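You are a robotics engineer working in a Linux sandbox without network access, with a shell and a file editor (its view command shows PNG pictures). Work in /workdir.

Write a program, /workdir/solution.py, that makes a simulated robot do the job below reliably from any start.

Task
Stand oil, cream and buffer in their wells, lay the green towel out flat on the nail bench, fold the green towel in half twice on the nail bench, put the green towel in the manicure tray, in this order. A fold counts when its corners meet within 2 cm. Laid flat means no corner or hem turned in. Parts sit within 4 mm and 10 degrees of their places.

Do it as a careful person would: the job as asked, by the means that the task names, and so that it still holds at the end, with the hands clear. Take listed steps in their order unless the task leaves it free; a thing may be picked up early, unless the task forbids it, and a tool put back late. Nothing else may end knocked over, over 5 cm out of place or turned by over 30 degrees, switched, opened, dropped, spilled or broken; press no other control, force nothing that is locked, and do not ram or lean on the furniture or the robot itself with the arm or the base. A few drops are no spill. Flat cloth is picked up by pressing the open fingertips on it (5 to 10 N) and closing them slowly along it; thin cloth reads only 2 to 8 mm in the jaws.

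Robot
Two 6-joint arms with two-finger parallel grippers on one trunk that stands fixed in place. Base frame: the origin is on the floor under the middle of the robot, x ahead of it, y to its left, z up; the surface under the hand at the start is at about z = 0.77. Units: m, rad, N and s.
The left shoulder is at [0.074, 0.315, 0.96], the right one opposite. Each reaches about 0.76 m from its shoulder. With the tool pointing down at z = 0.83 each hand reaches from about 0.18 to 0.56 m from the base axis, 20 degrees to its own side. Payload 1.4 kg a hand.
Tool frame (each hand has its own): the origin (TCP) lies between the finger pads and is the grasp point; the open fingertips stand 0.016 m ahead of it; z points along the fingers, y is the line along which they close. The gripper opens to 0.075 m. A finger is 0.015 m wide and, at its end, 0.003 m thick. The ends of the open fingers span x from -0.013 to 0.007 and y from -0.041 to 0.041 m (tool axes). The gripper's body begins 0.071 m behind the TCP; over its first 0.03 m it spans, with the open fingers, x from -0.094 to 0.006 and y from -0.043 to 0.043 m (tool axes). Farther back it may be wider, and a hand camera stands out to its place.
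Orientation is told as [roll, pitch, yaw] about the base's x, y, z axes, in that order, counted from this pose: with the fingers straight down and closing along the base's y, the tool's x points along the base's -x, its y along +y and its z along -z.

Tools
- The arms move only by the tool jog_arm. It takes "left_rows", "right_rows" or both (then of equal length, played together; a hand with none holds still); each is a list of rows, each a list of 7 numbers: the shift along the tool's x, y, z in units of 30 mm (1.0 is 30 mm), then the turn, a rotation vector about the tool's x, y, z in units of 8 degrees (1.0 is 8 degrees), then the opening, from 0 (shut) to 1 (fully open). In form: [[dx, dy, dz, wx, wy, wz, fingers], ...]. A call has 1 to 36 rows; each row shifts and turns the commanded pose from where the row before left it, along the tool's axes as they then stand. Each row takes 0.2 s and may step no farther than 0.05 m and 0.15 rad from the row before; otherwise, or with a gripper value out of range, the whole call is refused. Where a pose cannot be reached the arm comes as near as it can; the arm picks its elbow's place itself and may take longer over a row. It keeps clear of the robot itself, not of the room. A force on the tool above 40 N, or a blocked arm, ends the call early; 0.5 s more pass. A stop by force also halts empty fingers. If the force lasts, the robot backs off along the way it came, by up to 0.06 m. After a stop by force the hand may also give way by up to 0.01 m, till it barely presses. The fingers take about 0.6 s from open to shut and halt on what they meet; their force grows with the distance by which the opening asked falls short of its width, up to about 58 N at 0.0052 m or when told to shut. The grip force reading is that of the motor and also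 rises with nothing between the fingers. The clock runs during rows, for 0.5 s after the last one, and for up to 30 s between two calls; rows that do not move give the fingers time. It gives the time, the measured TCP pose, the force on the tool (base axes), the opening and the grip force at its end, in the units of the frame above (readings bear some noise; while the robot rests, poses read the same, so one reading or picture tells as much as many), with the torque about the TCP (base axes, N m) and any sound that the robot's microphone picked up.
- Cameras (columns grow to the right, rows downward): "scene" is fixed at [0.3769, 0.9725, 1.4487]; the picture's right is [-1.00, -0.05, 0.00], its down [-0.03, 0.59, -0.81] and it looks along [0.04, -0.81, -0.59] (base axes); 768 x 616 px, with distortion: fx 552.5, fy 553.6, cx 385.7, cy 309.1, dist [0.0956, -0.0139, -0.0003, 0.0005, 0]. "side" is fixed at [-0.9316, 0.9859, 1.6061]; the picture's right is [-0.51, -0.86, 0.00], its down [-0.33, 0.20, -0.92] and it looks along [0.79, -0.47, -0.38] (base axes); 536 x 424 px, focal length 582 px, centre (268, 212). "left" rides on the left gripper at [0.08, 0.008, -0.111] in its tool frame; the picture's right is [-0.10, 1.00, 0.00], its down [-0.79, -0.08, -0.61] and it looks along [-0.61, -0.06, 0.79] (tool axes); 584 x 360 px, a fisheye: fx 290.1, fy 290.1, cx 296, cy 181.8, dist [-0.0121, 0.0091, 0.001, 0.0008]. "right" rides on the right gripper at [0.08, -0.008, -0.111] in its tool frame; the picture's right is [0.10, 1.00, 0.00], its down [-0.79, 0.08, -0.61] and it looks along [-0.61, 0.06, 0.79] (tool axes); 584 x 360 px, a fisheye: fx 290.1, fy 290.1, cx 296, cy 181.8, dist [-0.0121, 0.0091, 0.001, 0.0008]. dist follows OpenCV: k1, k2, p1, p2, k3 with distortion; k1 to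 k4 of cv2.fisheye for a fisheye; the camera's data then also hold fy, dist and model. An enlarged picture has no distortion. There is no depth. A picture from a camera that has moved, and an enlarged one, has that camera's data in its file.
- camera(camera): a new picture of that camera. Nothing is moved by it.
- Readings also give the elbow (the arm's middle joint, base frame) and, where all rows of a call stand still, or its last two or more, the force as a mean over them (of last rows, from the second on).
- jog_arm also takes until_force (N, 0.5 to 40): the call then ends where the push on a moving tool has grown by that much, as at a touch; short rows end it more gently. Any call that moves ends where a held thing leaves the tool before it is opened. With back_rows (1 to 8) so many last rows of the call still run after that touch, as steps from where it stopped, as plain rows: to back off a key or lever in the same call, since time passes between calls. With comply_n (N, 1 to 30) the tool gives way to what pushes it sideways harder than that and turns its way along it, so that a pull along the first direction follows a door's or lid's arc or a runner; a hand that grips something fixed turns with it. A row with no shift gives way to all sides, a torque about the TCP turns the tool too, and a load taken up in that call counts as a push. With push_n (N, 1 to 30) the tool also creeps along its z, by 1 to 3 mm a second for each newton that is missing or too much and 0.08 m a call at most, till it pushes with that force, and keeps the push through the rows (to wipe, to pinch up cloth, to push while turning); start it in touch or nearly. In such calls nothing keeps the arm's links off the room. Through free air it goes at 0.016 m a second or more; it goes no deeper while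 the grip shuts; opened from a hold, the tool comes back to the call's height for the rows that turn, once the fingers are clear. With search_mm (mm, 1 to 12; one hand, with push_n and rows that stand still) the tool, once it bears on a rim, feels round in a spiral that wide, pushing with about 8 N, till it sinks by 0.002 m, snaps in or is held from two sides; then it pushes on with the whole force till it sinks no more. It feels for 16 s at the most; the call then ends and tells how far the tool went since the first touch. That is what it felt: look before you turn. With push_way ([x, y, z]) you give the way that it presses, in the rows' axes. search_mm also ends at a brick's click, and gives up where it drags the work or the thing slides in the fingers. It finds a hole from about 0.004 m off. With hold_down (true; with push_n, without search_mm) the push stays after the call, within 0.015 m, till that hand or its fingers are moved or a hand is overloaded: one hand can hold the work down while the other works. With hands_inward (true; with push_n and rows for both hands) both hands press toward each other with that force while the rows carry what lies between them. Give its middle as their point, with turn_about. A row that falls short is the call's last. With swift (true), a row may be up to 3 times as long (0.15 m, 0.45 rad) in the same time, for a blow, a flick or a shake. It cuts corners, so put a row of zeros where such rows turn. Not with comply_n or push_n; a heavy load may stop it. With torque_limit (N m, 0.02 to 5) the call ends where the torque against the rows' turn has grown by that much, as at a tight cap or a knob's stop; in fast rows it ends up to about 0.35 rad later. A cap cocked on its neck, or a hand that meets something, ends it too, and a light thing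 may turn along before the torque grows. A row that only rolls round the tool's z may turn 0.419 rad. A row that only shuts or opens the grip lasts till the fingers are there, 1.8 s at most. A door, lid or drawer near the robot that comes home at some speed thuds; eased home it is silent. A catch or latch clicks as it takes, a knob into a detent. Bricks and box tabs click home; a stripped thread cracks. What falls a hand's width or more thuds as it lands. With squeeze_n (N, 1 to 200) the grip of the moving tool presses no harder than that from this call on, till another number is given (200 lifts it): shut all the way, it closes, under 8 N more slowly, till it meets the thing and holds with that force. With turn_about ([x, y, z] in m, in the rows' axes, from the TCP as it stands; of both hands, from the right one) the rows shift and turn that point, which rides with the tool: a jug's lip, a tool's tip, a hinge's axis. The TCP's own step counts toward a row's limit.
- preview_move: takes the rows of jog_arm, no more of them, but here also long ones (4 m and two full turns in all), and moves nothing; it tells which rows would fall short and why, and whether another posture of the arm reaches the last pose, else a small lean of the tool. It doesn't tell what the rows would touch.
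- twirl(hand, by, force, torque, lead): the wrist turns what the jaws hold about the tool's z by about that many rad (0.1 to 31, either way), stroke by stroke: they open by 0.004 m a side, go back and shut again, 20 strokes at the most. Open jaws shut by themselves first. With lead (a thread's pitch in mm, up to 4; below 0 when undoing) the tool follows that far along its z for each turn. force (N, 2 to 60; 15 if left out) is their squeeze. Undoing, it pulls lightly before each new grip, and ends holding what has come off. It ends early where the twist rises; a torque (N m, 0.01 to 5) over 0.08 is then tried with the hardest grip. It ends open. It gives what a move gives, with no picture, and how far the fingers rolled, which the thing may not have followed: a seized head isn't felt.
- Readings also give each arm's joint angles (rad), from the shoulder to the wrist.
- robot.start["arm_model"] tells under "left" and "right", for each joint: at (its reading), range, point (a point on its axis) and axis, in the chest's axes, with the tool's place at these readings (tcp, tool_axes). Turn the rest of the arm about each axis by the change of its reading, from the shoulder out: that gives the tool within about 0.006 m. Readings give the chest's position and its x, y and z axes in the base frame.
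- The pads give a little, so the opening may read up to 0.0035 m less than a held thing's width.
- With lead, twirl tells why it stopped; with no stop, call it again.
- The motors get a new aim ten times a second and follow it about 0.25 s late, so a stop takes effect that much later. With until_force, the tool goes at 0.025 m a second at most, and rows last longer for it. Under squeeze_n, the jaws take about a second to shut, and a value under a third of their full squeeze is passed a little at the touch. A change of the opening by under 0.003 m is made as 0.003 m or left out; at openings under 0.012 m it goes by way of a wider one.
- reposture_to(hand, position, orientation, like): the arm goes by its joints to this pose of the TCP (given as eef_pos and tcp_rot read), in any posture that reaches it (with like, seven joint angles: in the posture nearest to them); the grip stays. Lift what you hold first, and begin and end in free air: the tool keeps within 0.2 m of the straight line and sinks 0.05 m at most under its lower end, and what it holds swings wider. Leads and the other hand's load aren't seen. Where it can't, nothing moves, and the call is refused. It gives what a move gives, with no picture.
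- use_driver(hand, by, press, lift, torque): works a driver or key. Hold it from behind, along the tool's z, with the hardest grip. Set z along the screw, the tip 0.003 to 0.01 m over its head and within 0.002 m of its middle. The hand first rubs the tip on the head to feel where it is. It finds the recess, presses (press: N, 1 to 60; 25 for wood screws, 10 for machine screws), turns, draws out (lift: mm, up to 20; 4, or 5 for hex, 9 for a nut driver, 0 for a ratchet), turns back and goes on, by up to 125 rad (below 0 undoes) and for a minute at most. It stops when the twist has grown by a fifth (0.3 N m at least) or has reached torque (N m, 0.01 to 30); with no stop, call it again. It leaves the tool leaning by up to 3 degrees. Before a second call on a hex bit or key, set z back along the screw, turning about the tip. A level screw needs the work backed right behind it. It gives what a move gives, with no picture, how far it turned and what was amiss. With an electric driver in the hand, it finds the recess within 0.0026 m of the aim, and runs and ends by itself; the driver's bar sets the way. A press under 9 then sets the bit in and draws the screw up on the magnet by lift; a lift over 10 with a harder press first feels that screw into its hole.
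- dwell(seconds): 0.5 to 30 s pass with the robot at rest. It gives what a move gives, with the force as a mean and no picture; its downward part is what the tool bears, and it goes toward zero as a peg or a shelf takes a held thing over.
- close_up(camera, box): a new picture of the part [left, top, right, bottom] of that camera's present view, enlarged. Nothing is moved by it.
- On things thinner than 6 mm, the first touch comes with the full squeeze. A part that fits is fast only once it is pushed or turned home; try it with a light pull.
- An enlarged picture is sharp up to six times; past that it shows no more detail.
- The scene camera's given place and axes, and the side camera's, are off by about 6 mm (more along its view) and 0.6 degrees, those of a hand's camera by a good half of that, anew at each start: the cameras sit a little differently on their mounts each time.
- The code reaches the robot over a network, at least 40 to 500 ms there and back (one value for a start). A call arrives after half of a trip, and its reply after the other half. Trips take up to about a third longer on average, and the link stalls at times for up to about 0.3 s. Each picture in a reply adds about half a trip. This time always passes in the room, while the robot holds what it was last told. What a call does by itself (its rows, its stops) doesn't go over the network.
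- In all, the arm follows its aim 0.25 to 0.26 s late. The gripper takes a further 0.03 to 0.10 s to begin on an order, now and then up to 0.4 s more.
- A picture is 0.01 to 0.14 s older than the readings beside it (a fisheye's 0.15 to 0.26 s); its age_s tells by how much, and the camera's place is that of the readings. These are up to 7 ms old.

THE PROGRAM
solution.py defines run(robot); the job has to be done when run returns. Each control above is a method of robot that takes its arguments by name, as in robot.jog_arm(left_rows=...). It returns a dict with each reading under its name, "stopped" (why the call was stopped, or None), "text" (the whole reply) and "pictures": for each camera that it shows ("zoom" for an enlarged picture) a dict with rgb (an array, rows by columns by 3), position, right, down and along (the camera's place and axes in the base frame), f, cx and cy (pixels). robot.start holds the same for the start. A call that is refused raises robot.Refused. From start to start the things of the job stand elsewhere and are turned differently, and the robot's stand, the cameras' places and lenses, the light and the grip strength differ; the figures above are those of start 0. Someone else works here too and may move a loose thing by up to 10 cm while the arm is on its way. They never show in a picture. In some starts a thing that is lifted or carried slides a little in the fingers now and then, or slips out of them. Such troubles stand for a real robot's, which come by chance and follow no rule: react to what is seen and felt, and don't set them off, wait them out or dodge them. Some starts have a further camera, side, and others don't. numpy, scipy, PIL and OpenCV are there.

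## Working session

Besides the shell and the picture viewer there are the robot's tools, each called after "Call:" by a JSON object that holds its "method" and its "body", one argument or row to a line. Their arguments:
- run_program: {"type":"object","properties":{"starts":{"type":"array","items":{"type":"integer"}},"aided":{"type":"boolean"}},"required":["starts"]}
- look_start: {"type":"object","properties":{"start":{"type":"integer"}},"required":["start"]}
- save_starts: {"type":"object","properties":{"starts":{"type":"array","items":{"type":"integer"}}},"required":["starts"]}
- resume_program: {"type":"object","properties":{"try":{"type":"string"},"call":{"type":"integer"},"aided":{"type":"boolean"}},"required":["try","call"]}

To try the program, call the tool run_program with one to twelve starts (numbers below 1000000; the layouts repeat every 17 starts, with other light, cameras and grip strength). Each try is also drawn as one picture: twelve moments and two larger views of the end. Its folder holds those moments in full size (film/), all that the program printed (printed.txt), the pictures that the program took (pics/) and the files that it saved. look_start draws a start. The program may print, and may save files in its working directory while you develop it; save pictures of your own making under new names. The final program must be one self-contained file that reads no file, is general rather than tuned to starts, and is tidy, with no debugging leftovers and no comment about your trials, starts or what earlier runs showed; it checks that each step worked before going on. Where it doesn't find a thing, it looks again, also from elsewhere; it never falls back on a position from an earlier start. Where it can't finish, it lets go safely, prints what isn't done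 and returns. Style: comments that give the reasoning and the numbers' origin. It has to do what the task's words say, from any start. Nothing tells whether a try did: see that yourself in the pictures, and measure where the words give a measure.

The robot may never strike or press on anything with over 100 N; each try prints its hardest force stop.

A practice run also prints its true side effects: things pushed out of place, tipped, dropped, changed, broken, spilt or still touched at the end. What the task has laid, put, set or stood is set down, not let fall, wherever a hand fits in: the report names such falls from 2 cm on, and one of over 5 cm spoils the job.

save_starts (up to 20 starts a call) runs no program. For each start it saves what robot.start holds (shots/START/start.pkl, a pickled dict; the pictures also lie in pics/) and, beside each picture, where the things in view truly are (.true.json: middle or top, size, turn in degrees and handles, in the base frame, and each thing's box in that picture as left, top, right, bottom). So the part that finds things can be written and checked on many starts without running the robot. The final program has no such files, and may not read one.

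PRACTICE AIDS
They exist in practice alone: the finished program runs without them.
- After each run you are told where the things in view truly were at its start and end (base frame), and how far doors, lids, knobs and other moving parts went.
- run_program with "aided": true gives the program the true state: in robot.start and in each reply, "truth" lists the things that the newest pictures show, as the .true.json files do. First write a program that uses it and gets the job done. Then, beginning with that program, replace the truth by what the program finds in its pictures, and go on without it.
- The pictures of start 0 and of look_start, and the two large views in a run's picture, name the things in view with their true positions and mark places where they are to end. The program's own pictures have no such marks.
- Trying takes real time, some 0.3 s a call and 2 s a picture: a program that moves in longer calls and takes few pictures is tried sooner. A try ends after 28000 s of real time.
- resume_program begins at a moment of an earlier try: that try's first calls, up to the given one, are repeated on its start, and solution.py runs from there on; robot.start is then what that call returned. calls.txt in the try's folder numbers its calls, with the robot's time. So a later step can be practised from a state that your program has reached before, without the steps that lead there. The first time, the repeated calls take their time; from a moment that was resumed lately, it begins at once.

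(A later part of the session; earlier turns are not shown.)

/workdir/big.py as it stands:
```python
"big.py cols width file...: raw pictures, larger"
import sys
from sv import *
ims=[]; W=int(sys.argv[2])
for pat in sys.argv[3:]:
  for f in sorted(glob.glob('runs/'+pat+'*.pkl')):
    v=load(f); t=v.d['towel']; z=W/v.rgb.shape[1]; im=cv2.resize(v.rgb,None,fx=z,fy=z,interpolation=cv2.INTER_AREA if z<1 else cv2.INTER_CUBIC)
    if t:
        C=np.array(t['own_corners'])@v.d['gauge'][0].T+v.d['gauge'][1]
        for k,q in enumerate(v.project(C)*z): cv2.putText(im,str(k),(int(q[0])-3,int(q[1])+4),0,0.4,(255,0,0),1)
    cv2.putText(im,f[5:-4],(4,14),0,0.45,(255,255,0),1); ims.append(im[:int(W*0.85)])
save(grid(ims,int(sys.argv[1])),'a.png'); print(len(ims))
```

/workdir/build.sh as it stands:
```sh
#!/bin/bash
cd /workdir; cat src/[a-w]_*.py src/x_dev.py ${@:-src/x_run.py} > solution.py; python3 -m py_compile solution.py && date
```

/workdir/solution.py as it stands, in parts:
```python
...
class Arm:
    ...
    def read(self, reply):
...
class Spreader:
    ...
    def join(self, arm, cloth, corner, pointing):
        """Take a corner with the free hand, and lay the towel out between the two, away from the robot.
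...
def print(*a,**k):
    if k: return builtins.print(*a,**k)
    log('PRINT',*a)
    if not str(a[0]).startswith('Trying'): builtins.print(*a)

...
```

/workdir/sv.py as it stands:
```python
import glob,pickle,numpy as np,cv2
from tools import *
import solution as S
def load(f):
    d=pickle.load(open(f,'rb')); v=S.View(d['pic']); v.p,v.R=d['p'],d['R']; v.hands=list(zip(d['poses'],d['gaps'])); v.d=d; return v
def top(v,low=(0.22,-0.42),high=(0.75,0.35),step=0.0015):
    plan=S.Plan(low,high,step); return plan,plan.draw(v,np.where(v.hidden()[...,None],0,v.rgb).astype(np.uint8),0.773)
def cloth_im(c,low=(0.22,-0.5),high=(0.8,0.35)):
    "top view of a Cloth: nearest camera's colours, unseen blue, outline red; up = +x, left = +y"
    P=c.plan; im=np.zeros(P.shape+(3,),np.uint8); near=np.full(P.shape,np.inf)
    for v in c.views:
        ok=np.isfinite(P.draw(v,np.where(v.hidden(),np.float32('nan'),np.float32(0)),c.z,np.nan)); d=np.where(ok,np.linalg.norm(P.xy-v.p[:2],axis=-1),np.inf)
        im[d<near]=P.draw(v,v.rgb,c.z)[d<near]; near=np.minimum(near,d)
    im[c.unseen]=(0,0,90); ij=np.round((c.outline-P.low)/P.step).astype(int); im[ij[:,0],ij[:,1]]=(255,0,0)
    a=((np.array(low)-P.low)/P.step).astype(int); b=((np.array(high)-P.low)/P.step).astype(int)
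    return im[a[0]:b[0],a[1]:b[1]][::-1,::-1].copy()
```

Call:
{"method": "resume_program", "body": {
  "try": "038_start52",
  "call": 230,
  "aided": true
}}

```text
start 52: the program ran to its end; ended at 497 s after 68 calls; force stops 0; side effects: none; picture: runs/040_start52/film.png
truly, at the start (base frame, m): manicure tray middle [0.469, 0.364, 0.781], turned 91.0 degrees; cuticle oil middle [0.528, 0.44, 0.817], turned 101.0 degrees; hand cream middle [0.515, 0.295, 0.799], turned 76.0 degrees; nail buffer middle [0.544, 0.37, 0.821], turned 103.0 degrees; green towel middle [0.411, -0.439, 0.797], its own corners [[0.45, -0.378, 0.773], [0.304, -0.426, 0.773], [0.338, -0.396, 0.825], [0.535, -0.52, 0.805]], 22% lying open; nail bench top [0.522, -0.085, 0.77], turned -90.0 degrees; manicure tray top [0.499, 0.365, 0.776], turned 91.0 degrees; wax pot middle [0.432, 0.69, 0.804], turned -90.0 degrees; make-up mirror middle [0.682, 0.355, 0.995], turned -90.0 degrees
truly, at the end (base frame, m): manicure tray middle [0.469, 0.364, 0.781], turned 91.0 degrees; cuticle oil middle [0.366, 0.277, 0.817], turned 141.0 degrees; hand cream middle [0.365, 0.363, 0.799], turned 65.0 degrees; nail buffer middle [0.363, 0.448, 0.821], turned 88.0 degrees; green towel middle [0.503, 0.358, 0.788], its own corners [[0.565, 0.26, 0.786], [0.567, 0.252, 0.798], [0.567, 0.266, 0.799], [0.568, 0.265, 0.781]], 27% lying open; nail bench top [0.522, -0.085, 0.77], turned -90.0 degrees; manicure tray top [0.499, 0.365, 0.776], turned 91.0 degrees; make-up mirror middle [0.682, 0.355, 0.995], turned -90.0 degrees; make-up mirror switch middle [0.643, 0.265, 0.811], turned to -18.0 degrees (shut -18.0, open 18.0); pink t-shirt middle [0.459, -0.709, 0.803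], its own corners (two of the hem, then the upper outer ends) [[0.45, -0.629, 0.771], [0.46, -0.701, 0.771], [0.359, -0.757, 0.771], [0.531, -0.653, 0.771]], the middle of its top edge [0.434, -0.794, 0.775], 20% lying open; make-up mirror cord middle [0.795, 0.307, 0.788]; wax pot middle [0.432, 0.69, 0.804], turned -90.0 degrees; make-up mirror plug middle [0.84, 0.275, 0.875], turned -90.0 degrees; dust extractor switch middle [0.531, -0.59, 0.799], turned to -18.0 degrees (shut -18.0, open 18.0); wax heater dial middle [0.551, 0.757, 0.81], turned to 0.0 degrees (shut 0.0, open 180.0); wax heater middle [0.648, 0.735, 0.817], turned -90.0 degrees
truly, parts that move: dust extractor drawer slides from 0 (shut) to 160 (open) mm: -0 at the start, -0 to -0 on the way, -0 at the end; make-up mirror switch turns from -18 (shut) to 18 (open) degrees: -18 at the start, -18 to -18 on the way, -18 at the end; dust extractor switch turns from -18 (shut) to 18 (open) degrees: -18 at the start, -18 to -18 on the way, -18 at the end; nail cupboard right door turns from 0 (shut) to 100 (open) degrees: 0 at the start, 0 to 0 on the way, 0 at the end; wax heater dial turns from 0 (shut) to 180 (open) degrees: 0 at the start, 0 to 0 on the way, 0 at the end
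```

```bash
cd /workdir; cut -c1-330 runs/040_start52/log.txt; ls runs/040_start52
```

```text
 384.9    1 #230 cached
 384.9    1 #230 bench edge -4.3 middle -24.9 mirror -10.9 gauge -0.1
 387.7   15 #236 flat? [400.7 268.5 402.7 275.3] [4.8 8.1 8.8 7.3] area 1.029
 394.8   34 #238  true 0.5 277.0
 394.8   34 #238  free [array([612.9,  99.1]), array([335.9,  95.2])]
 394.8   34 #238  centre left [-3.  0.] inset 35.5 width 279.0
 394.8   40 #239  true -2.3 273.1
 394.8   40 #239  free [array([ 343.6, -308. ]), array([ 613.1, -308.9])]
 394.8   40 #239  centre right [-0.8  0. ] inset 34.0 width 274.5
 402.0   59 #244  press left [ 2.8 -1.6  3.7] [0.4 0.1 5.2] lean 1 yaw -77 open 48
 402.0   59 #244  press right [ 4.3 -0.6 -1.5] [0.6 0.1 8.3] lean 1 yaw -258 open 48
 406.6   88 #245  shut left [ 1.9 -2.   3.2] 4.5 
 406.6   88 #245  shut right [ 6.3 -2.2 -2.1] 4.0 
 408.0  101 #246  took [('left', np.float64(4.5)), ('right', np.float64(4.0))] [[589, -318, 8], [598, 99, 3], [372, 108, 3], [368, -307, 3]] open 0.87 top 0.821
 411.2  124 #247  hangs [np.float64(4.3), np.float64(4.0)] [array([527.9,  28.4, 938.1]), array([ 529.1, -308.8,  938.5])] [23, 3] [[540, -350, 76], [531, 64, 50], [505, 75, 48], [535, -336, 55]] open 0.14 top 0.958
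 414.7  151 #248  down [array([344.5,  29.5, 780.1]), array([ 342.6, -310.9,  780.2])] [[438, -354, 12], [472, 61, 6], [459, 76, 5], [448, -339, 7]] open 0.48 top 0.799
 421.7  191 #255 folded once [426.7 145.8] fill 0.92 pairs 03:[-10, -15, 6] 12:[11, -16, 2] [[438, -354, 13], [486, 54, 6], [475, 70, 4], [448, -339, 7]] open 0.52 top 0.790
 421.7  191 #255  notch [np.float64(14.2), np.float64(2.5)]
 430.6  204 #258  start [491.9  72.5] [-430.2  -19.4   -4.6 -414.2] [-10.4  -3.5 -16.1  -2. ] lean 14
 437.3  226 #263  press right [2.9 0.9 0.8] [ 6.3  7.1 11.4] lean 15 yaw -6 open 70
 440.1  243 #264  shut right [  0.1 -18.8   4.3] 6.3 
 441.3  249 #265  took [('right', np.float64(6.3))] [[444, -333, 15], [480, 31, 71], [470, 33, 33], [451, -324, 7]] open 0.48 top 0.841
 444.5  264 #266  mid 6.3 held [45.3 57.5] [[444, -333, 15], [445, -168, 118], [434, -164, 80], [451, -324, 7]] open 0.33 top 0.888
 444.5  266 #267  goal [ 451.6 -339. ] [  4.8 169.1 172.   14.5] [ -8.3 -23.8 -35.1  -2.2]
 448.4  284 #268  down 6.1 [ 1.4 -2.8 16.6] [[442, -337, 14], [442, -327, 50], [436, -298, 26], [449, -329, 7]] open 0.27 top 0.820
 450.0  293 #269  open [[440, -340, 14], [442, -325, 52], [438, -317, 51], [448, -332, 7]] open 0.27 top 0.822 
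 456.4  310 #275 folded twice [214.9 144.5] fill 0.95 pairs 01:[0, 5, -13] 02:[2, -6, -15] 03:[-7, -8, 4] 12:[2, -11, -2] 13:[-7, -13, 17] 23:[-9, -2, 19] [[441, -340, 10], [441, -345, 23], [439, -334, 25], [448, -332, 6]] open 0.27 top 0.801
 459.6  318 #277  tray 350 [-0.2 -0.2  0. ] -0.0
 467.0  330 #279  fold [-0.9 -5.8] lean 6 L1 [448, -332, 776] rel [[-7, -8, 4], [-7, -13, 17], [-9, -2, 19]] tray ([469.0, 364.0], 91.0)
 472.5  344 #283  press left [-0.8  0.1 10.8] [ 3.3 -0.3  9.5] lean 25 yaw -8 open 41
 475.3  360 #284  shut left [  4.6 -22.5  12.3] 7.9 
 476.5  365 #285  took [('left', np.float64(7.6))] [[439, -344, 9], [439, -348, 22], [438, -335, 25], [447, -336, 6]] open 0.26 top 0.815
 476.5  365 #285  lifted L1 [447, -336, 776] rel [[-8, -8, 3], [-8, -12, 16], [-9, 1, 19]] tray ([469.0, 364.0], 91.0)
 476.5  365 #285  way in lean 0.10 [0.15 0.3 ] 16.1 77.4
 477.9  374 #286  at [ 417.6 -128.9  815.8] 7.6 L1 [456, -307, 776] rel [[-7, -8, 3], [-7, -13, 16], [-7, 2, 18]] tray ([469.0, 364.0], 91.0)
 480.1  385 #287  at [518.4 -48.1 825.9] 7.6 L1 [547, -223, 776] rel [[-7, -7, 3], [-8, -11, 16], [-4, 4, 18]] tray ([469.0, 364.0], 91.0)
 483.5  399 #288  at [490.  199.2 822.7] 7.6 L1 [570, 31, 776] rel [[-5, -9, 3], [-4, -14, 16], [-4, 3, 18]] tray ([469.0, 364.0], 91.0)
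 486.5  412 #289  at [490.8 364.3 829.7] 7.2 L1 [565, 204, 779] rel [[-5, -3, 5], [-4, -12, 14], [-1, 3, 32]] tray ([469.0, 364.0], 91.0)
 488.2  421 #290  at [487.9 437.9 817.1] 7.2 L1 [568, 269, 781] rel [[-3, -5, 5], [-1, -13, 17], [-2, 1, 18]] tray ([469.0, 364.0], 91.0)
 489.5  427 #291  down [494.6 449.  803.8] 7.2 L1 [566, 269, 781] rel [[-3, -4, 5], [-2, -12, 17], [-1, 2, 18]] tray ([469.0, 364.0], 91.0)
 493.5  447 #293  released L1 [566, 269, 781] rel [[-3, -5, 5], [-1, -13, 17], [-1, 1, 18]] tray ([469.0, 364.0], 91.0)
 496.9  463 #298 folded twice [219.4 150.8] fill 0.93 pairs 01:[-2, 8, -12] 02:[-2, -6, -13] 03:[-3, -5, 5] 12:[0, -14, -1] 13:[-1, -13, 17] 23:[-1, 1, 18] [[563, 264, 16], [565, 256, 28], [565, 270, 29], [566, 269, 11]] open 0.27 top 0.806
 496.9  463 #298  beyond [-119.7 -109. ] [99.5 44.7]
 496.9  463 #298 final L1 [566, 269, 781] rel [[-3, -5, 5], [-1, -13, 17], [-1, 1, 18]] tray ([469.0, 364.0], 91.0) pairs 01:[-2, 8, -12] 02:[-2, -6, -13] 03:[-3, -5, 5] 12:[0, -14, -1] 13:[-1, -13, 17] 23:[-1, 1, 18]
 496.9  463 #298 end
calls.txt
film
film.png
log.txt
pics
printed.txt
s001_survey.pkl
s002_survey.pkl
s003_survey.pkl
s004_survey.pkl
s005_first_fold.pkl
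s006_first_fold.pkl
s007_survey.pkl
s008_survey.pkl
s009_zoom.pkl
s010_zoom.pkl
s011_second_fold.pkl
s012_second_fold.pkl
s013_survey.pkl
s014_survey.pkl
s015_zoom.pkl
s016_track_tray.pkl
s017_into_tray.pkl
s018_survey.pkl
s019_survey.pkl
s020_zoom.pkl
solution.py
```

```bash
cd /workdir && python3 big.py 2 700 '040_start52/s019' '040_start52/s020' && ./build.sh && python3 undef.py solution.py && tail -6 solution.py
```

```text
2
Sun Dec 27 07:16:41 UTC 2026
attr? bench __dict__ 2312
attr? bench __dict__ 2318
attr? bench __dict__ 2322
    TAG.append('side'); rig.look(None,[arm.tip()+[a,b,c] for a in (-r,r) for b in (-r,r/2) for c in (-0.02,0.03)])

TMAX=880
@guarded
def run(robot):
    job(Rec(robot))
```

View /workdir/v/a.png

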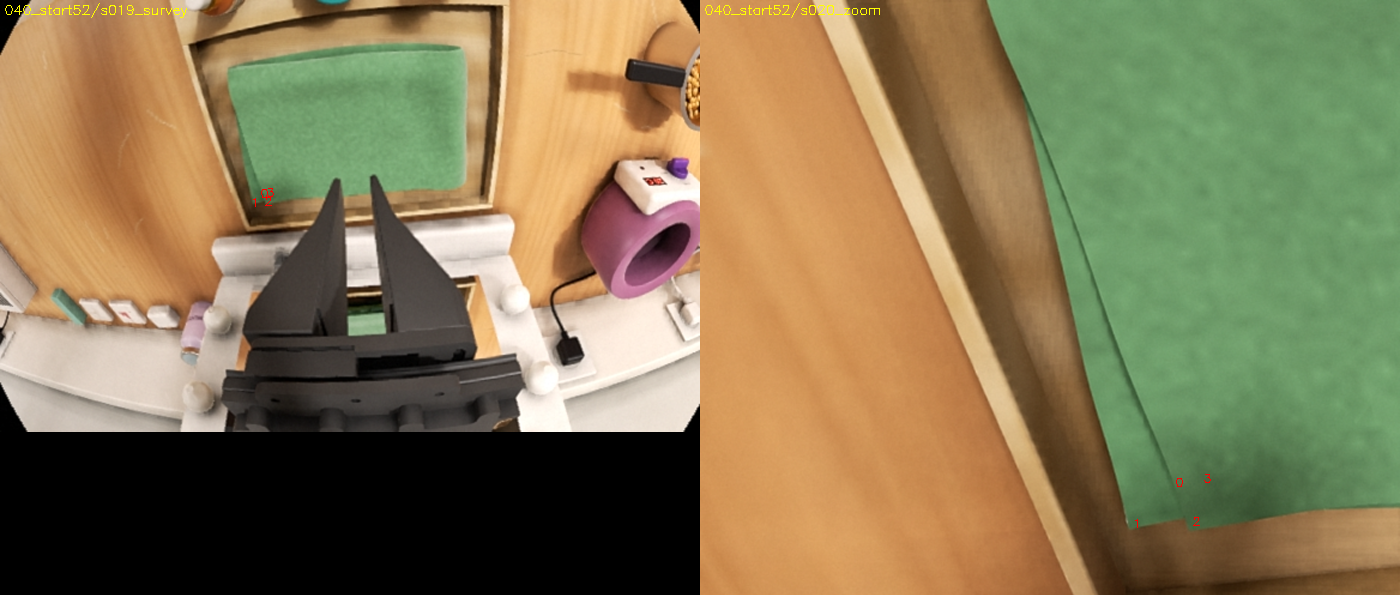

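```bash
cd /workdir && for d in runs/03[5-9]_* runs/040*; do echo "== $d $(grep -o 'SKEW = [0-9.]*' $d/solution.py | head -1) $(grep -o 'places\[arm\] = centre.*' $d/solution.py)"; python3 - $d/log.txt <<'E'
import sys,re
L=open(sys.argv[1]).read().split('\n')
for i,l in enumerate(L):
    if 'centre left' in l:
        out=[]
        for m in L[i-2:i+22]:
            t=m.split(None,3)[3] if len(m.split())>3 else ''
            if t.startswith(('true','press','shut')): out.append(re.sub(r'\s+',' ',t.split(']')[0]))
            if t.startswith('folded once'): out.append(t[t.find('pairs'):t.find('[[')]); break
        print('  ',' | '.join(out))
E
done
```

```text
== runs/035_start12 SKEW = 0.3 places[arm] = centre, R
   press left [-0.5 0.5 -0.4 | press right [ 1.7 1.1 -2.7 | shut left [ 2. 1.9 -1.  | shut right [ 3.2 1.1 -3.2 | press right [-5. -4.4 -1.2 | shut right [ -0.1 -24.5 0.1
== runs/036_start17 SKEW = 0.3 places[arm] = centre, R
== runs/036_start20 SKEW = 0.3 places[arm] = centre, R
== runs/036_start22 SKEW = 0.3 places[arm] = centre, R
== runs/036_start31 SKEW = 0.3 places[arm] = centre, R
== runs/036_start32 SKEW = 0.3 places[arm] = centre, R
== runs/036_start44 SKEW = 0.3 places[arm] = centre, R
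== runs/037_start17 SKEW = 0.3 places[arm] = centre, R
   true -0.9 272.1 | true 3.8 267.0 | press left [ 2.9 -0.3 -1.4 | press right [ 0.6 -1.3 -5.7 | shut left [ 5.7 0. -1.5 | shut right [ 4.4 -1.1 -6.4 | pairs 03:[-16, 5, -3] 12:[-9, 8, -4] 
== runs/037_start20 SKEW = 0.3 places[arm] = centre, R
   true 2.4 274.0 | true 0.8 272.1 | press left [ 7.2 -1.6 7.1 | press right [-0.7 0.4 -2.  | shut left [12.9 -5.3 6.6 | shut right [ 7.6 0.2 -2.3 | press left [-1.9 0.6 4.4 | press right [-0.8 0.1 -2.2 | shut left [ 4.5 -0.2 4.2 | shut right [ 7.4 -0.9 -2.6
   true 2.2 275.1 | true -0.2 271.0 | press left [ 3.7 -0.3 6.4 | press right [ 1.9 -1.2 -1.5 | shut left [ 9. -4.4 6.3 | shut right [11.4 -1.7 -2.1 | pairs 03:[-13, -19, -3] 12:[4, -16, 5] 
== runs/037_start31 SKEW = 0.3 places[arm] = centre, R
   true -0.3 274.0 | true -2.2 274.2 | press left [ 3.2 -1.9 6.9 | press right [ 1.6 -1.4 -6.2 | shut left [ 2.9 -2. 6.6 | shut right [ 4.2 -3. -6.4 | pairs 03:[12, -9, 5] 12:[-6, -10, 6] 
== runs/037_start32 SKEW = 0.3 places[arm] = centre, R
   true -0.5 277.0 | true -2.7 267.2 | press left [ 3. -0.4 0.9 | press right [-0.2 -1.4 -1.  | shut left [ 3.4 -0.5 0.3 | shut right [ 4.2 -3. -1.6 | pairs 03:[2, -18, 2] 12:[4, -16, 5] 
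== runs/037_start44 SKEW = 0.3 places[arm] = centre, R
== runs/038_start51 SKEW = 0.22 places[arm] = centre, R
   true 2.2 261.0 | true 3.5 271.0 | press left [1.7 0.9 0.1 | press right [ 2.2 0.7 -2.3 | shut left [ 2.1 1. -0.2 | shut right [ 2.9 -1. -3.1 | pairs 03:[-1, 13, -8] 12:[-16, 6, 0] 
== runs/038_start52 SKEW = 0.22 places[arm] = centre, R
   true 2.2 277.0 | true -1.4 273.1 | press left [ 3.8 -2.4 3.2 | press right [ 1.8 -1.4 -2.  | shut left [ 1.7 -1.8 2.8 | shut right [ 4.7 -1.4 -2.2 | pairs 03:[4, -10, 9] 12:[10, -10, 0] 
== runs/038_start57 SKEW = 0.22 places[arm] = centre, R
   true -2.0 272.1 | true -5.4 269.1 | press left [ 0.3 -0.7 -3.1 | press right [ 2. -1.7 -0.9 | shut left [ 0.6 -0.4 -3.8 | shut right [ 4.5 -1.6 -1.4 | press left [-0.1 0.8 -3.1 | press right [-1.8 -1. -1.6 | shut left [ 1.1 0.9 -3.3 | shut right [ 3.6 -2. -2.1
   true -4.0 274.2 | true -5.4 272.3 | press left [ 3.7 -2. -2.7 | press right [ 0.7 0.1 -1.5 | shut left [ 4.1 -2. -1.4 | shut right [ 3.6 -1. 1.  | pairs 03:[-8, 1, 5] 12:[9, 1, 9] 
== runs/038_start61 SKEW = 0.22 places[arm] = centre, R
   true 3.8 268.0 | true 2.3 275.0 | press left [ 1.9 -1.9 4.7 | press right [-0.2 -0.2 2.1 | shut left [11.9 -5.5 4.6 | shut right [10.1 1. 2.3 | pairs 03:[9, -13, 3] 12:[26, -12, -4] 
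== runs/038_start64 SKEW = 0.22 places[arm] = centre, R
   true -3.0 269.0 | true 0.3 270.0 | press left [ 2.5 0.5 -1.7 | press right [ 0.9 -0.9 0.4 | shut left [ 3.1 0.2 -2.3 | shut right [ 0.5 -2. 0.  | pairs 03:[-7, -11, 4] 12:[-7, -9, 6] 
== runs/039_start52 SKEW = 0.22 places[arm] = centre, R
places[arm] = centre, R
== runs/040_start52 SKEW = 0.22 places[arm] = centre + (0.0025 - 0.001 * arm.side) * ahead, R
   true 0.5 277.0 | true -2.3 273.1 | press left [ 2.8 -1.6 3.7 | press right [ 4.3 -0.6 -1.5 | shut left [ 1.9 -2. 3.2 | shut right [ 6.3 -2.2 -2.1 | pairs 03:[-10, -15, 6] 12:[11, -16, 2] 
```

Call:
{"method": "run_program", "body": {
  "starts": [68,73,77,84,83,79],
  "aided": true
}}

```text
start 68: the program ran to its end; ended at 854 s after 500 calls; force stops 0; side effects: none; picture: runs/041_start68/film.png
truly, at the start (base frame, m): manicure tray middle [0.47, 0.443, 0.781], turned 4.0 degrees; cuticle oil middle [0.549, 0.388, 0.817], turned 14.0 degrees; hand cream middle [0.403, 0.394, 0.799], turned -11.0 degrees; nail buffer middle [0.48, 0.368, 0.821], turned 16.0 degrees; green towel middle [0.426, -0.22, 0.792], its own corners [[0.457, -0.15, 0.773], [0.316, -0.203, 0.773], [0.344, -0.318, 0.773], [0.535, -0.262, 0.842]], 26% lying open; nail bench top [0.522, 0.065, 0.77], turned -90.0 degrees; manicure tray top [0.472, 0.413, 0.776], turned 4.0 degrees
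truly, at the end (base frame, m): manicure tray middle [0.47, 0.443, 0.781], turned 4.0 degrees; cuticle oil middle [0.379, 0.541, 0.817], turned 43.0 degrees; hand cream middle [0.463, 0.548, 0.799], turned 39.0 degrees; nail buffer middle [0.549, 0.553, 0.821], turned 3.0 degrees; green towel middle [0.448, 0.408, 0.789], its own corners [[0.569, 0.448, 0.785], [0.551, 0.448, 0.782], [0.552, 0.439, 0.779], [0.549, 0.462, 0.79]], 27% lying open; nail bench top [0.522, 0.065, 0.77], turned -90.0 degrees; manicure tray top [0.472, 0.413, 0.776], turned 4.0 degrees; pink t-shirt middle [0.459, -0.559, 0.803], its own corners (two of the hem, then the upper outer ends) [[0.45, -0.479, 0.771], [0.46, -0.551, 0.771], [0.359, -0.607, 0.771], [0.531, -0.503, 0.771]], the middle of its top edge [0.434, -0.644, 0.775], 20% lying open; dust extractor switch middle [0.531, -0.44, 0.799], turned to -18.0 degrees (shut -18.0, open 18.0); blank swatch middle [0.402, -0.785, 0.777], turned -90.0 degrees
truly, parts that move: dust extractor switch turns from -18 (shut) to 18 (open) degrees: -18 at the start, -18 to -18 on the way, -18 at the end; make-up mirror switch turns from -18 (shut) to 18 (open) degrees: -18 at the start, -18 to -18 on the way, -18 at the end; wax heater dial turns from 0 (shut) to 180 (open) degrees: 0 at the start, 0 to 0 on the way, 0 at the end; nail cupboard left door turns from 0 (shut) to 100 (open) degrees: 0 at the start, 0 to 0 on the way, 0 at the end; dust extractor drawer slides from 0 (shut) to 160 (open) mm: -0 at the start, -0 to -0 on the way, -0 at the end; nail drill switch slides from 0 (shut) to 12 (open) mm: -0 at the start, -0 to -0 on the way, -0 at the end; nail cupboard right door turns from 0 (shut) to 100 (open) degrees: 0 at the start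, 0 to 0 on the way, 0 at the end
The job is done.

start 73: the program ran to its end; ended at 360 s after 239 calls; force stops 0; side effects: none; picture: runs/041_start73/film.png
truly, at the start (base frame, m): manicure tray middle [0.467, 0.345, 0.781], turned -90.0 degrees; cuticle oil middle [0.407, 0.27, 0.817], turned -80.0 degrees; hand cream middle [0.422, 0.415, 0.799], turned -105.0 degrees; nail buffer middle [0.392, 0.34, 0.821], turned -78.0 degrees; green towel middle [0.399, -0.334, 0.796], its own corners [[0.44, -0.279, 0.773], [0.287, -0.323, 0.771], [0.327, -0.295, 0.828], [0.535, -0.409, 0.801]], 22% lying open; nail bench top [0.522, 0.015, 0.77], turned -90.0 degrees; manicure tray top [0.437, 0.345, 0.776], turned -90.0 degrees; wax pot middle [0.432, 0.79, 0.804], turned -90.0 degrees; make-up mirror middle [0.682, 0.455, 0.995], turned -90.0 degrees
truly, at the end (base frame, m): manicure tray middle [0.467, 0.345, 0.781], turned -90.0 degrees; cuticle oil middle [0.573, 0.43, 0.817], turned -109.0 degrees; hand cream middle [0.573, 0.345, 0.799], turned -35.0 degrees; nail buffer middle [0.573, 0.259, 0.821], turned -89.0 degrees; green towel middle [0.557, -0.043, 0.786], its own corners [[0.438, 0.091, 0.775], [0.52, -0.043, 0.801], [0.641, -0.184, 0.795], [0.578, 0.148, 0.773]], 39% lying open; nail bench top [0.522, 0.015, 0.77], turned -90.0 degrees; manicure tray top [0.437, 0.345, 0.776], turned -90.0 degrees; pink t-shirt middle [0.459, -0.609, 0.803], its own corners (two of the hem, then the upper outer ends) [[0.45, -0.529, 0.771], [0.46, -0.601, 0.771], [0.359, -0.657, 0.771], [0.531, -0.553, 0.771]], the middle of its top edge [0.434, -0.694, 0.775], 20% lying open; dust extractor switch middle [0.531, -0.49, 0.799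], turned to -18.0 degrees (shut -18.0, open 18.0); blank swatch middle [0.402, -0.835, 0.777], turned -90.0 degrees; wax pot middle [0.432, 0.79, 0.804], turned -90.0 degrees
truly, parts that move: dust extractor switch turns from -18 (shut) to 18 (open) degrees: -18 at the start, -18 to -18 on the way, -18 at the end; make-up mirror switch turns from -18 (shut) to 18 (open) degrees: -18 at the start, -18 to -18 on the way, -18 at the end; nail cupboard right door turns from 0 (shut) to 100 (open) degrees: 0 at the start, 0 to 0 on the way, 0 at the end; nail cupboard left door turns from 0 (shut) to 100 (open) degrees: 0 at the start, 0 to 0 on the way, 0 at the end; dust extractor drawer slides from 0 (shut) to 160 (open) mm: -0 at the start, -0 to -0 on the way, -0 at the end; nail drill switch slides from 0 (shut) to 12 (open) mm: -0 at the start, -0 to -0 on the way, -0 at the end
Stopped: the towel does not come to lie flat
Not done: the towel laid out flat; the towel folded twice; the towel put in the tray

start 77: the program ran to its end; ended at 896 s after 477 calls; force stops 0; side effects: none; picture: runs/041_start77/film.png
truly, at the start (base frame, m): manicure tray middle [0.517, 0.245, 0.781], turned -90.0 degrees; cuticle oil middle [0.457, 0.17, 0.817], turned -80.0 degrees; hand cream middle [0.472, 0.315, 0.799], turned -105.0 degrees; nail buffer middle [0.442, 0.24, 0.821], turned -78.0 degrees; green towel middle [0.451, -0.383, 0.796], its own corners [[0.455, -0.312, 0.773], [0.345, -0.411, 0.773], [0.358, -0.387, 0.821], [0.584, -0.391, 0.818]], 22% lying open; nail bench top [0.572, -0.085, 0.77], turned -90.0 degrees; manicure tray top [0.487, 0.245, 0.776], turned -90.0 degrees; wax pot middle [0.482, 0.69, 0.804], turned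 -90.0 degrees
truly, at the end (base frame, m): manicure tray middle [0.517, 0.245, 0.781], turned -90.0 degrees; cuticle oil middle [0.623, 0.33, 0.817], turned -159.0 degrees; hand cream middle [0.623, 0.245, 0.799], turned -25.0 degrees; nail buffer middle [0.623, 0.159, 0.821], turned -90.0 degrees; green towel middle [0.623, -0.105, 0.779], its own corners [[0.676, -0.332, 0.773], [0.777, 0.019, 0.773], [0.68, 0.093, 0.773], [0.43, -0.213, 0.773]], 64% lying open; nail bench top [0.572, -0.085, 0.77], turned -90.0 degrees; manicure tray top [0.487, 0.245, 0.776], turned -90.0 degrees; wax pot middle [0.482, 0.69, 0.804], turned -90.0 degrees; pink t-shirt middle [0.508, -0.709, 0.803], its own corners (two of the hem, then the upper outer ends) [[0.5, -0.629, 0.771], [0.51, -0.701, 0.771], [0.409, -0.757, 0.771], [0.581, -0.653, 0.771]], the middle of its top edge [0.484, -0.794, 0.775], 20% lying open; dust extractor switch middle [0.581, -0.59, 0.799], turned to -18.0 degrees (shut -18.0, open 18.0)
truly, parts that move: dust extractor switch turns from -18 (shut) to 18 (open) degrees: -18 at the start, -18 to -18 on the way, -18 at the end; make-up mirror switch turns from -18 (shut) to 18 (open) degrees: -18 at the start, -18 to -18 on the way, -18 at the end; nail cupboard right door turns from 0 (shut) to 100 (open) degrees: 0 at the start, 0 to 0 on the way, 0 at the end; wax heater dial turns from 0 (shut) to 180 (open) degrees: 0 at the start, 0 to 0 on the way, 0 at the end; nail cupboard left door turns from 0 (shut) to 100 (open) degrees: 0 at the start, 0 to 0 on the way, 0 at the end; dust extractor drawer slides from 0 (shut) to 160 (open) mm: -0 at the start, -0 to -0 on the way, -0 at the end; nail drill switch slides from 0 (shut) to 12 (open)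 mm: -0 at the start, -0 to -0 on the way, -0 at the end
Stopped: the towel does not come to lie flat
Not done: the towel laid out flat; the towel folded twice; the towel put in the tray

start 84: the program ran to its end; ended at 895 s after 521 calls; force stops 1, the hardest at 40 N; side effects: none; picture: runs/041_start84/film.png
truly, at the start (base frame, m): manicure tray middle [0.52, 0.241, 0.781], turned -91.0 degrees; cuticle oil middle [0.459, 0.166, 0.817], turned -81.0 degrees; hand cream middle [0.476, 0.311, 0.799], turned -106.0 degrees; nail buffer middle [0.445, 0.237, 0.821], turned -79.0 degrees; green towel middle [0.47, -0.382, 0.796], its own corners [[0.507, -0.321, 0.773], [0.363, -0.365, 0.773], [0.38, -0.34, 0.808], [0.569, -0.448, 0.834]], 21% lying open; nail bench top [0.572, -0.085, 0.77], turned -90.0 degrees; manicure tray top [0.49, 0.241, 0.776], turned -91.0 degrees; wax pot middle [0.482, 0.69, 0.804], turned -90.0 degrees
truly, at the end (base frame, m): manicure tray middle [0.52, 0.241, 0.781], turned -91.0 degrees; cuticle oil middle [0.627, 0.323, 0.817], turned -143.0 degrees; hand cream middle [0.626, 0.239, 0.799], turned -16.0 degrees; nail buffer middle [0.624, 0.154, 0.821], turned -88.0 degrees; green towel middle [0.581, -0.137, 0.782], its own corners [[0.449, 0.024, 0.774], [0.632, -0.229, 0.773], [0.627, -0.304, 0.774], [0.629, 0.046, 0.78]], 47% lying open; nail bench top [0.572, -0.085, 0.77], turned -90.0 degrees; manicure tray top [0.49, 0.241, 0.776], turned -91.0 degrees; wax pot middle [0.482, 0.69, 0.804], turned -90.0 degrees; pink t-shirt middle [0.509, -0.709, 0.803], its own corners (two of the hem, then the upper outer ends) [[0.5, -0.629, 0.771], [0.51, -0.701, 0.771], [0.409, -0.757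, 0.771], [0.581, -0.653, 0.771]], the middle of its top edge [0.484, -0.794, 0.775], 20% lying open; dust extractor switch middle [0.581, -0.59, 0.799], turned to -18.0 degrees (shut -18.0, open 18.0)
truly, parts that move: dust extractor switch turns from -18 (shut) to 18 (open) degrees: -18 at the start, -18 to -18 on the way, -18 at the end; make-up mirror switch turns from -18 (shut) to 18 (open) degrees: -18 at the start, -18 to -18 on the way, -18 at the end; nail cupboard right door turns from 0 (shut) to 100 (open) degrees: 0 at the start, 0 to 0 on the way, 0 at the end; nail cupboard left door turns from 0 (shut) to 100 (open) degrees: 0 at the start, 0 to 0 on the way, 0 at the end; dust extractor drawer slides from 0 (shut) to 160 (open) mm: -0 at the start, -0 to -0 on the way, -0 at the end; nail drill switch slides from 0 (shut) to 12 (open) mm: -0 at the start, -0 to -0 on the way, -0 at the end
Stopped: the towel does not come to lie flat
Not done: the towel laid out flat; the towel folded twice; the towel put in the tray

start 83: the program ran to its end; ended at 775 s after 408 calls; force stops 0; side effects: none; picture: runs/041_start83/film.png
truly, at the start (base frame, m): manicure tray middle [0.417, 0.245, 0.781], turned -90.0 degrees; cuticle oil middle [0.357, 0.17, 0.817], turned -80.0 degrees; hand cream middle [0.372, 0.315, 0.799], turned -105.0 degrees; nail buffer middle [0.342, 0.24, 0.821], turned -78.0 degrees; green towel middle [0.338, -0.339, 0.791], its own corners [[0.372, -0.274, 0.773], [0.219, -0.296, 0.754], [0.246, -0.302, 0.824], [0.485, -0.414, 0.792]], 27% lying open; nail bench top [0.472, -0.085, 0.77], turned -90.0 degrees; manicure tray top [0.387, 0.245, 0.776], turned -90.0 degrees; wax pot middle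 [0.382, 0.69, 0.804], turned -90.0 degrees; make-up mirror middle [0.632, 0.355, 0.995], turned -90.0 degrees; make-up mirror switch middle [0.593, 0.265, 0.811], turned to -18.0 degrees (shut -18.0, open 18.0); wax heater dial middle [0.501, 0.757, 0.81], turned to 0.0 degrees (shut 0.0, open 180.0); worn gel swatch middle [0.592, -0.455, 0.847], turned -90.0 degrees
truly, at the end (base frame, m): manicure tray middle [0.417, 0.245, 0.781], turned -90.0 degrees; cuticle oil middle [0.523, 0.33, 0.817], turned -161.0 degrees; hand cream middle [0.523, 0.244, 0.799], turned -24.0 degrees; nail buffer middle [0.522, 0.16, 0.821], turned -94.0 degrees; green towel middle [0.384, 0.236, 0.788], its own corners [[0.447, 0.132, 0.796], [0.453, 0.136, 0.784], [0.443, 0.144, 0.779], [0.447, 0.142, 0.804]], 27% lying open; nail bench top [0.472, -0.085, 0.77], turned -90.0 degrees; manicure tray top [0.387, 0.245, 0.776], turned -90.0 degrees; wax pot middle [0.382, 0.69, 0.804], turned -90.0 degrees; pink t-shirt middle [0.408, -0.709, 0.803], its own corners (two of the hem, then the upper outer ends) [[0.4, -0.629, 0.771], [0.41, -0.701, 0.771], [0.309, -0.757, 0.771], [0.481, -0.653, 0.771]], the middle of its top edge [0.384, -0.794, 0.775], 20% lying open; dust extractor switch middle [0.481, -0.59, 0.799], turned to -18.0 degrees (shut -18.0, open 18.0); wax heater dial middle [0.501, 0.757, 0.81], turned to 0.0 degrees (shut 0.0, open 180.0); worn gel swatch middle [0.592, -0.455, 0.847], turned -90.0 degrees; dust extractor drawer middle [0.561, -0.455, 0.789], slid to -0.0 (shut 0.0, open 0.16); dust filter middle [0.572, -0.455, 0.798], turned -90.0 degrees
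truly, parts that move: make-up mirror switch turns from -18 (shut) to 18 (open) degrees: -18 at the start, -18 to -18 on the way, -18 at the end; wax heater dial turns from 0 (shut) to 180 (open) degrees: 0 at the start, 0 to 0 on the way, 0 at the end; dust extractor switch turns from -18 (shut) to 18 (open) degrees: -18 at the start, -18 to -18 on the way, -18 at the end; dust extractor drawer slides from 0 (shut) to 160 (open) mm: -0 at the start, -0 to -0 on the way, -0 at the end; nail cupboard right door turns from 0 (shut) to 100 (open) degrees: 0 at the start, 0 to 0 on the way, 0 at the end; nail cupboard left door turns from 0 (shut) to 100 (open) degrees: 0 at the start, 0 to 0 on the way, 0 at the end; nail drill switch slides from 0 (shut) to 12 (open) mm: -0 at the start, -0 to -0 on the way, -0 at the end
The job is done.

start 79: the program ran to its end; ended at 949 s after 518 calls; force stops 0; side effects: none; picture: runs/041_start79/film.png
truly, at the start (base frame, m): manicure tray middle [0.522, 0.326, 0.781], turned -90.0 degrees; cuticle oil middle [0.462, 0.252, 0.817], turned -80.0 degrees; hand cream middle [0.477, 0.397, 0.799], turned -105.0 degrees; nail buffer middle [0.447, 0.322, 0.821], turned -78.0 degrees; green towel middle [0.466, -0.324, 0.798], its own corners [[0.508, -0.268, 0.773], [0.362, -0.288, 0.773], [0.394, -0.262, 0.816], [0.585, -0.417, 0.8]], 23% lying open; nail bench top [0.572, 0.015, 0.77], turned -90.0 degrees; manicure tray top [0.492, 0.327, 0.776], turned -90.0 degrees
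truly, at the end (base frame, m): manicure tray middle [0.522, 0.327, 0.781], turned -90.0 degrees; cuticle oil middle [0.628, 0.411, 0.817], turned -111.0 degrees; hand cream middle [0.628, 0.326, 0.799], turned -26.0 degrees; nail buffer middle [0.626, 0.241, 0.821], turned -94.0 degrees; green towel middle [0.566, -0.035, 0.78], its own corners [[0.635, 0.147, 0.788], [0.661, -0.146, 0.803], [0.537, -0.233, 0.774], [0.442, 0.156, 0.774]], 63% lying open; nail bench top [0.572, 0.015, 0.77], turned -90.0 degrees; manicure tray top [0.492, 0.327, 0.776], turned -90.0 degrees; pink t-shirt middle [0.508, -0.609, 0.803], its own corners (two of the hem, then the upper outer ends) [[0.5, -0.529, 0.771], [0.51, -0.601, 0.771], [0.409, -0.657, 0.771], [0.581, -0.553, 0.771]], the middle of its top edge [0.484, -0.694, 0.775], 20% lying open; dust extractor switch middle [0.581, -0.49, 0.799], turned to -18.0 degrees (shut -18.0, open 18.0)
truly, parts that move: make-up mirror switch turns from -18 (shut) to 18 (open) degrees: -18 at the start, -18 to -18 on the way, -18 at the end; dust extractor switch turns from -18 (shut) to 18 (open) degrees: -18 at the start, -18 to -18 on the way, -18 at the end; nail cupboard right door turns from 0 (shut) to 100 (open) degrees: 0 at the start, 0 to 0 on the way, 0 at the end; wax heater dial turns from 0 (shut) to 180 (open) degrees: 0 at the start, 0 to 0 on the way, 0 at the end; dust extractor drawer slides from 0 (shut) to 160 (open) mm: -0 at the start, -0 to -0 on the way, -0 at the end; nail drill switch slides from 0 (shut) to 12 (open) mm: -0 at the start, -0 to -0 on the way, -0 at the end
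Stopped: the towel does not come to lie flat
Not done: the towel laid out flat; the towel folded twice; the towel put in the tray
```

```bash
cd /workdir && cat src/j_spread.py
```

```text
class Spreader:
    """Lays the towel out flat, with its long sides along the bench.

    Whatever the towel hangs from, its lowest point is a true corner, and when it is then drawn down onto the bench
    that corner trails. So each lay hands over a corner to pinch for the next, till both ends of a long hem are held.
    """

    def __init__(self, hands):
        self.hands, self.rig, self.bench = hands, hands.rig, hands.bench
        self.takes = 0
        self.trailing = None    # the way to the end that trailed when the towel was last laid, if it has a corner there

    def inspect(self):
        """The towel as both hands see it; if they do not, the scene camera shows them where to look."""
        hands = self.hands
        for v in (0.17, 0.32, 0.17):
            cloth = hands.survey({arm: self.bench.place(0.09, v * arm.side) for arm in self.rig.arms}, yaw=0.0, twice=True)
            if cloth.area > 0.1 * LONG * SHORT:
                return cloth
            cloth = hands.overview()
            if cloth.area > 0.05 * LONG * SHORT:
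                return hands.survey({self.rig.right: cloth.plan.xy[cloth.mask].mean(0)}, twice=True)
        raise Trouble("the towel is nowhere to be seen")

    def take_corner(self, cloth):
        """Take the towel with the right hand: by a corner that lies free, or else by a tip of its outline."""
        hands, arm, middle = self.hands, self.rig.right, cloth.plan.xy[cloth.mask].mean(0)
        self.takes += 1
        tips = [(cloth.extreme(way(angle)), way(angle)) for angle in np.radians(np.arange(0, 360, 30))]
        corners = [corner[:2] for corner in cloth.free_corners()]
        # A fold can look like a corner. A true one is likeliest where the towel trailed, or where it sticks out farthest.
        reach = lambda tip: dist(tip[0], middle) if self.trailing is None else np.dot(tip[0], self.trailing)
        for group in (corners, tips):
            group.sort(key=reach, reverse=self.takes % 5 != 0)  # now and then the order changes, to get out of a rut
        for corner, pointing in corners + tips:
            if hands.can_pinch(arm, cloth, corner, -pointing):
                self.rig.park(self.rig.left)
                return hands.pinch(arm, cloth, corner, pointing, -pointing)
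        raise Lost("the towel lies out of the right hand's reach")

    def drag(self):
        """Hang the towel from the right hand and draw it down to the right. Returns it as the left hand then sees it."""
        hands, arm, place, edge = self.hands, self.rig.right, self.bench.place, self.bench.edge
        for deeper in (0.0, 0.04, 0.07):
            # It hangs as far to the left as the arm gets, and comes down in front of the extractor. On a distant bench
            # it stays nearer the edge, so that the other hand can reach its end.
            u = np.clip(0.52 - edge, 0.14, 0.17) + deeper
            v = next((v for v in np.arange(0.14, -0.1, -0.02)
                      if arm.least_lean(place(u, v, 0.49), arm.outward(place(u, v)), most=1.5) is not None), -0.1)
            top, end = place(u, v, 0.49), place(0.125 + deeper / 2, max(v - 0.5, -0.41), 0.02)
            hands.carry({arm: [(arm.tip() + [0, 0, 0.12], arm.yaw()), (top, None)]}, 0.25, rest=3)
            log(' hung', round(v, 2), mm(arm.gap), tw())
            # The hand's last turn decides which flap falls on top, so it differs from one take to the next.
            hands.carry({arm: [(top - [0, 0, 0.035], None), (end, (-0.7, 0.0, 0.9)[self.takes % 3])]})
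            self.trailing = unit((top - end)[:2])
            cloth = hands.survey({self.rig.left: arm.tip()[:2] + 0.34 * self.trailing}, twice=True)
            # The bench is slippery: with 15 cm of the towel over its edge, all of it may slide off when it is let go.
            overhang = (cloth.mask & (cloth.plan.xy[..., 0] < edge)).any(0).sum() * cloth.plan.step
            log(' dragged', 'overhang', mm(overhang), tw())
            if overhang < 0.15:
                break
        return cloth

    def join(self, arm, cloth, corner, pointing):
        """Take a corner with the free hand, and lay the towel out between the two, away from the robot.

        It is first let down beyond the bench's edge, which then combs its lower end back.
        """
        hands, chord = self.hands, self.rig.other(arm).tip()[:2] - corner
        hands.pinch(arm, cloth, corner, pointing, chord)
        # The towel has lain that long between the two places, so this span cannot strain it.
        span = np.linalg.norm(chord) - hands.holding[arm]
        hands.stretched(span, [(0.08, 0.12), (0.06, 0.295), (-0.035, 0.295)], 0.2, 3)
        log(' hangs', mm(span), tw())
        hands.stretched(span, [(-0.035, 0.215), (0.1, 0.175), (0.29, 0.025)])
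        self.trailing = np.array([-1.0, 0.0])
        log(' laid out', tw())

    def open_out(self):
        """With a corner in the right hand, try to get hold of both ends of a long hem, and lay the towel by them.

        The left hand takes the trailing corner, which is the opposite one. The other two hang down as flaps and trail
        when laid. Each has a long hem to the hand on the far side from it, and the upper one can be taken in exchange.
        """
        hands, (left, right) = self.hands, self.rig.arms
        cloth, grip = self.drag(), right.tip()
        tail = cloth.extreme(self.trailing)
        log(' length', mm(dist(tail, grip[:2])))
        if dist(tail, grip[:2]) < 0.27 or not hands.can_pinch(left, cloth, tail, -self.trailing):
            raise Lost("no corner trails within the left hand's reach")
        hands.carry({right: [(grip + at(0.025 * self.trailing, 0), 0.0)]})  # slack for the pinch
        self.join(left, cloth, tail, self.trailing)
        # The hand with the poorer hold lets go to have a look: more than 6 mm in the jaws is more than one corner.
        arm, other = (right, left) if right.gap > max(0.006, left.gap) else (left, right)
        spot, grip = arm.tip()[:2], other.tip()[:2]
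        hands.release([arm])
        cloth = hands.survey({arm: self.bench.place(0.08, 0.05 * arm.side)}, yaw=0.0, twice=True)
        for taker, holder in ((arm, grip), (other, spot)):
            option = cloth.hem_toward(holder)
            log(' swap', taker.name, option is not None)
            if option and hands.can_pinch(taker, cloth, option[0], holder - option[0]):
                if taker is other:
                    # The upper flap is the other hand's to take, so this one goes back to its own corner.
                    outward, near = unit(spot - grip), hands.survey({arm: spot - [0.03, 0]})
                    hands.pinch(arm, near, near.extreme(outward, spot, 0.09), outward, option[0] - spot)
                    hands.release([other])
                self.join(taker, cloth, *option)
                break
        hands.release(list(hands.holding))

    def hem_pinch(self, arm, cloth, corner, along):
        """A pinch that closes across the near hem, 3 cm from its end, or farther in if the hand needs the room."""
        hands, yaw = self.hands, heading(-arm.side * along)
        for inset in (0.03, 0.05, 0.07):
            xy = hands.footing(cloth, corner - arm.side * inset * along - 0.02 * left_of(along), hands.OPENING, yaw)
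            if xy is not None:
                R = hands.steady(arm, [at(xy, BENCH_Z + h) for h in (-0.01, 0.03)], yaw)
                if hands.is_clear(xy, R, hands.OPENING):
                    return xy, R
        raise Lost("the %s hand finds no pinch on the hem" % arm.name)

    def near_hem(self, cloth):
        """For each arm its end of the hem next to the robot; or None if no long hem lies there to be taken."""
        ends = {arm: cloth.extreme(np.array([-1.0, arm.side])) for arm in self.rig.arms}
        chord, share = ends[self.rig.left] - ends[self.rig.right], cloth.area / LONG / SHORT
        log('near hem', mm(np.linalg.norm(chord)), 'area %.2f' % share)
        # Of a towel that is mostly open, a hem will do that has a corner turned in.
        if share < 0.58 or np.linalg.norm(chord) < (LONG - 0.09 if share > 0.8 else LONG - 0.05):
            return None
        try:
            for arm, end in ends.items():
                self.hem_pinch(arm, cloth, end, unit(chord))
        except Lost:
            return None
        return ends

    def take_hem(self, cloth, ends):
        """Pinch up the near hem across its length, so that the towel will hang free of ribs. Returns the taut span."""
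        hands, rig, self.trailing = self.hands, self.rig, None
        along = unit(ends[rig.left] - ends[rig.right])
        places = {arm: self.hem_pinch(arm, cloth, end, along) for arm, end in ends.items()}
        hands.hover(places, hands.OPENING, 0.06)
        insets = 0.0
        for arm in rig.arms:
            near = Cloth([rig.look(arm)])
            end = near.extreme(arm.side * along + left_of(along), ends[arm], 0.06)
            try:
                places[arm] = self.hem_pinch(arm, near, end, along)
            except Lost:
                if dist(end, ends[arm]) > 0.025:
                    raise
            insets += arm.side * np.dot(end - places[arm][0], along)
            log(' hem', arm.name, 'true off', mm(off_corner(end)), 'pinch', mm(places[arm][0] - end), 'moved', mm(end - ends[arm]))
        hands.lift({arm: (xy, R, (0, 0)) for arm, (xy, R) in places.items()})
        # What slack the hem has is drawn out, but by no more than the arms would give if it had none.
        apart = dist(*(xy for xy, _ in places.values()))
        return np.clip(np.clip(LONG + 0.005 - insets, apart, apart + 0.03), 0.26, 0.35)

    def lay_outward(self, span):
        """Let the towel down beyond the bench's edge and draw it away from the robot, which turns it over."""
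        self.hands.curtain(span, [(0.08, 0.12), (0.04, 0.245), (-0.05, 0.245)], 0.18, rest=2)
        log(' hangs', mm(span), [round(np.degrees(a.lean())) for a in self.rig.arms], tw())
        self.hands.curtain(span, [(-0.05, 0.175), (0.09, 0.14), (0.27, 0.022)], 0.15)
        log(' laid out', tw())
        self.hands.release(self.rig.arms, 0.04)

    def lay_inward(self, span):
        """Hang the towel, 0.205 m deep, over the place of its far hem and draw it down toward the robot."""
        hands = self.hands
        hands.curtain(span, [(0.1, 0.14), (0.24, 0.245), (0.345, 0.235)], 0.18, rest=3)
        log(' hangs in', mm(span), [round(np.degrees(a.lean())) for a in self.rig.arms], tw())
        # A shallow descent at the touch drags the lower hem a little, so that it cannot curl under.
        hands.curtain(span, [(0.33, 0.226), (0.255, 0.18), (0.18, 0.115), (0.112, 0.04), (0.085, 0.012)], 0.11)
        log(' down', [mm(a.tip()) for a in self.rig.arms], tw())
        hands.release(self.rig.arms, hands.OPENING, dict.fromkeys(self.rig.arms, (-1, 0, 0)))

    @staticmethod
    def is_flat(cloth):
        """A corner that is turned in is missing from the outline, and a hem that is turned in makes it short."""
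        free = [corner for corner, _, _ in cloth.free_corners()]
        if cloth.area < 0.92 * LONG * SHORT or not free:
            return False
        box = cloth.rectangle()
        corners = np.array([min(free, key=lambda corner: dist(corner, place)) for place in box])
        sides = np.linalg.norm(corners - np.roll(corners, -1, axis=0), axis=1)
        log('flat?', mm(sides), mm(np.linalg.norm(corners - box, axis=1)), 'area %.3f' % (cloth.area / LONG / SHORT))
        # The least that this towel turns in is 2 cm; the cameras measure a side to within 1 cm.
        return (np.linalg.norm(corners - box, axis=1).max() < 0.04 and min(sides[::2]) > LONG - 0.014
                and min(sides[1::2]) > SHORT - 0.025 and np.mean(sides[1::2]) > SHORT - 0.02)

    def run(self):
        """Returns the towel lying flat."""
        hands, lays = self.hands, ""    # the lays by a hem since the last drag: i for inward, o for outward
        for _ in range(24):
            try:
                cloth = self.inspect()
                log('inspect', tw())
                if self.is_flat(cloth):
                    return cloth
                if self.rig.reply['time'] > TMAX: break  #DEV
                ends = self.near_hem(cloth) if len(lays) < 8 else None
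                if not ends:
                    lays = ""
                    self.take_corner(cloth)
                    self.open_out()
                    continue
                free = all(any(dist(end, corner[0]) < 0.012 for corner in cloth.free_corners()) for end in ends.values())
                lays += "-"
                span = self.take_hem(cloth, ends)
                # Only the inward lay leaves the held hem flat, but it keeps whatever is turned in at that hem. So if
                # the jaws read two layers or a corner is missing, that hem is first made the one that hangs free.
                single = max(arm.gap for arm in self.rig.arms) < 0.0063
                inward = single and (free or "i" not in lays[-2:]) and not lays.endswith("ii-")
                lays = lays[:-1] + "oi"[int(inward)]
                log(' lays', lays, 'free', free)
                (self.lay_inward if inward else self.lay_outward)(span)
            except Lost as lost:
                print("Trying again, as", lost)
                hands.put_down()
        raise Trouble("the towel does not come to lie flat")
```

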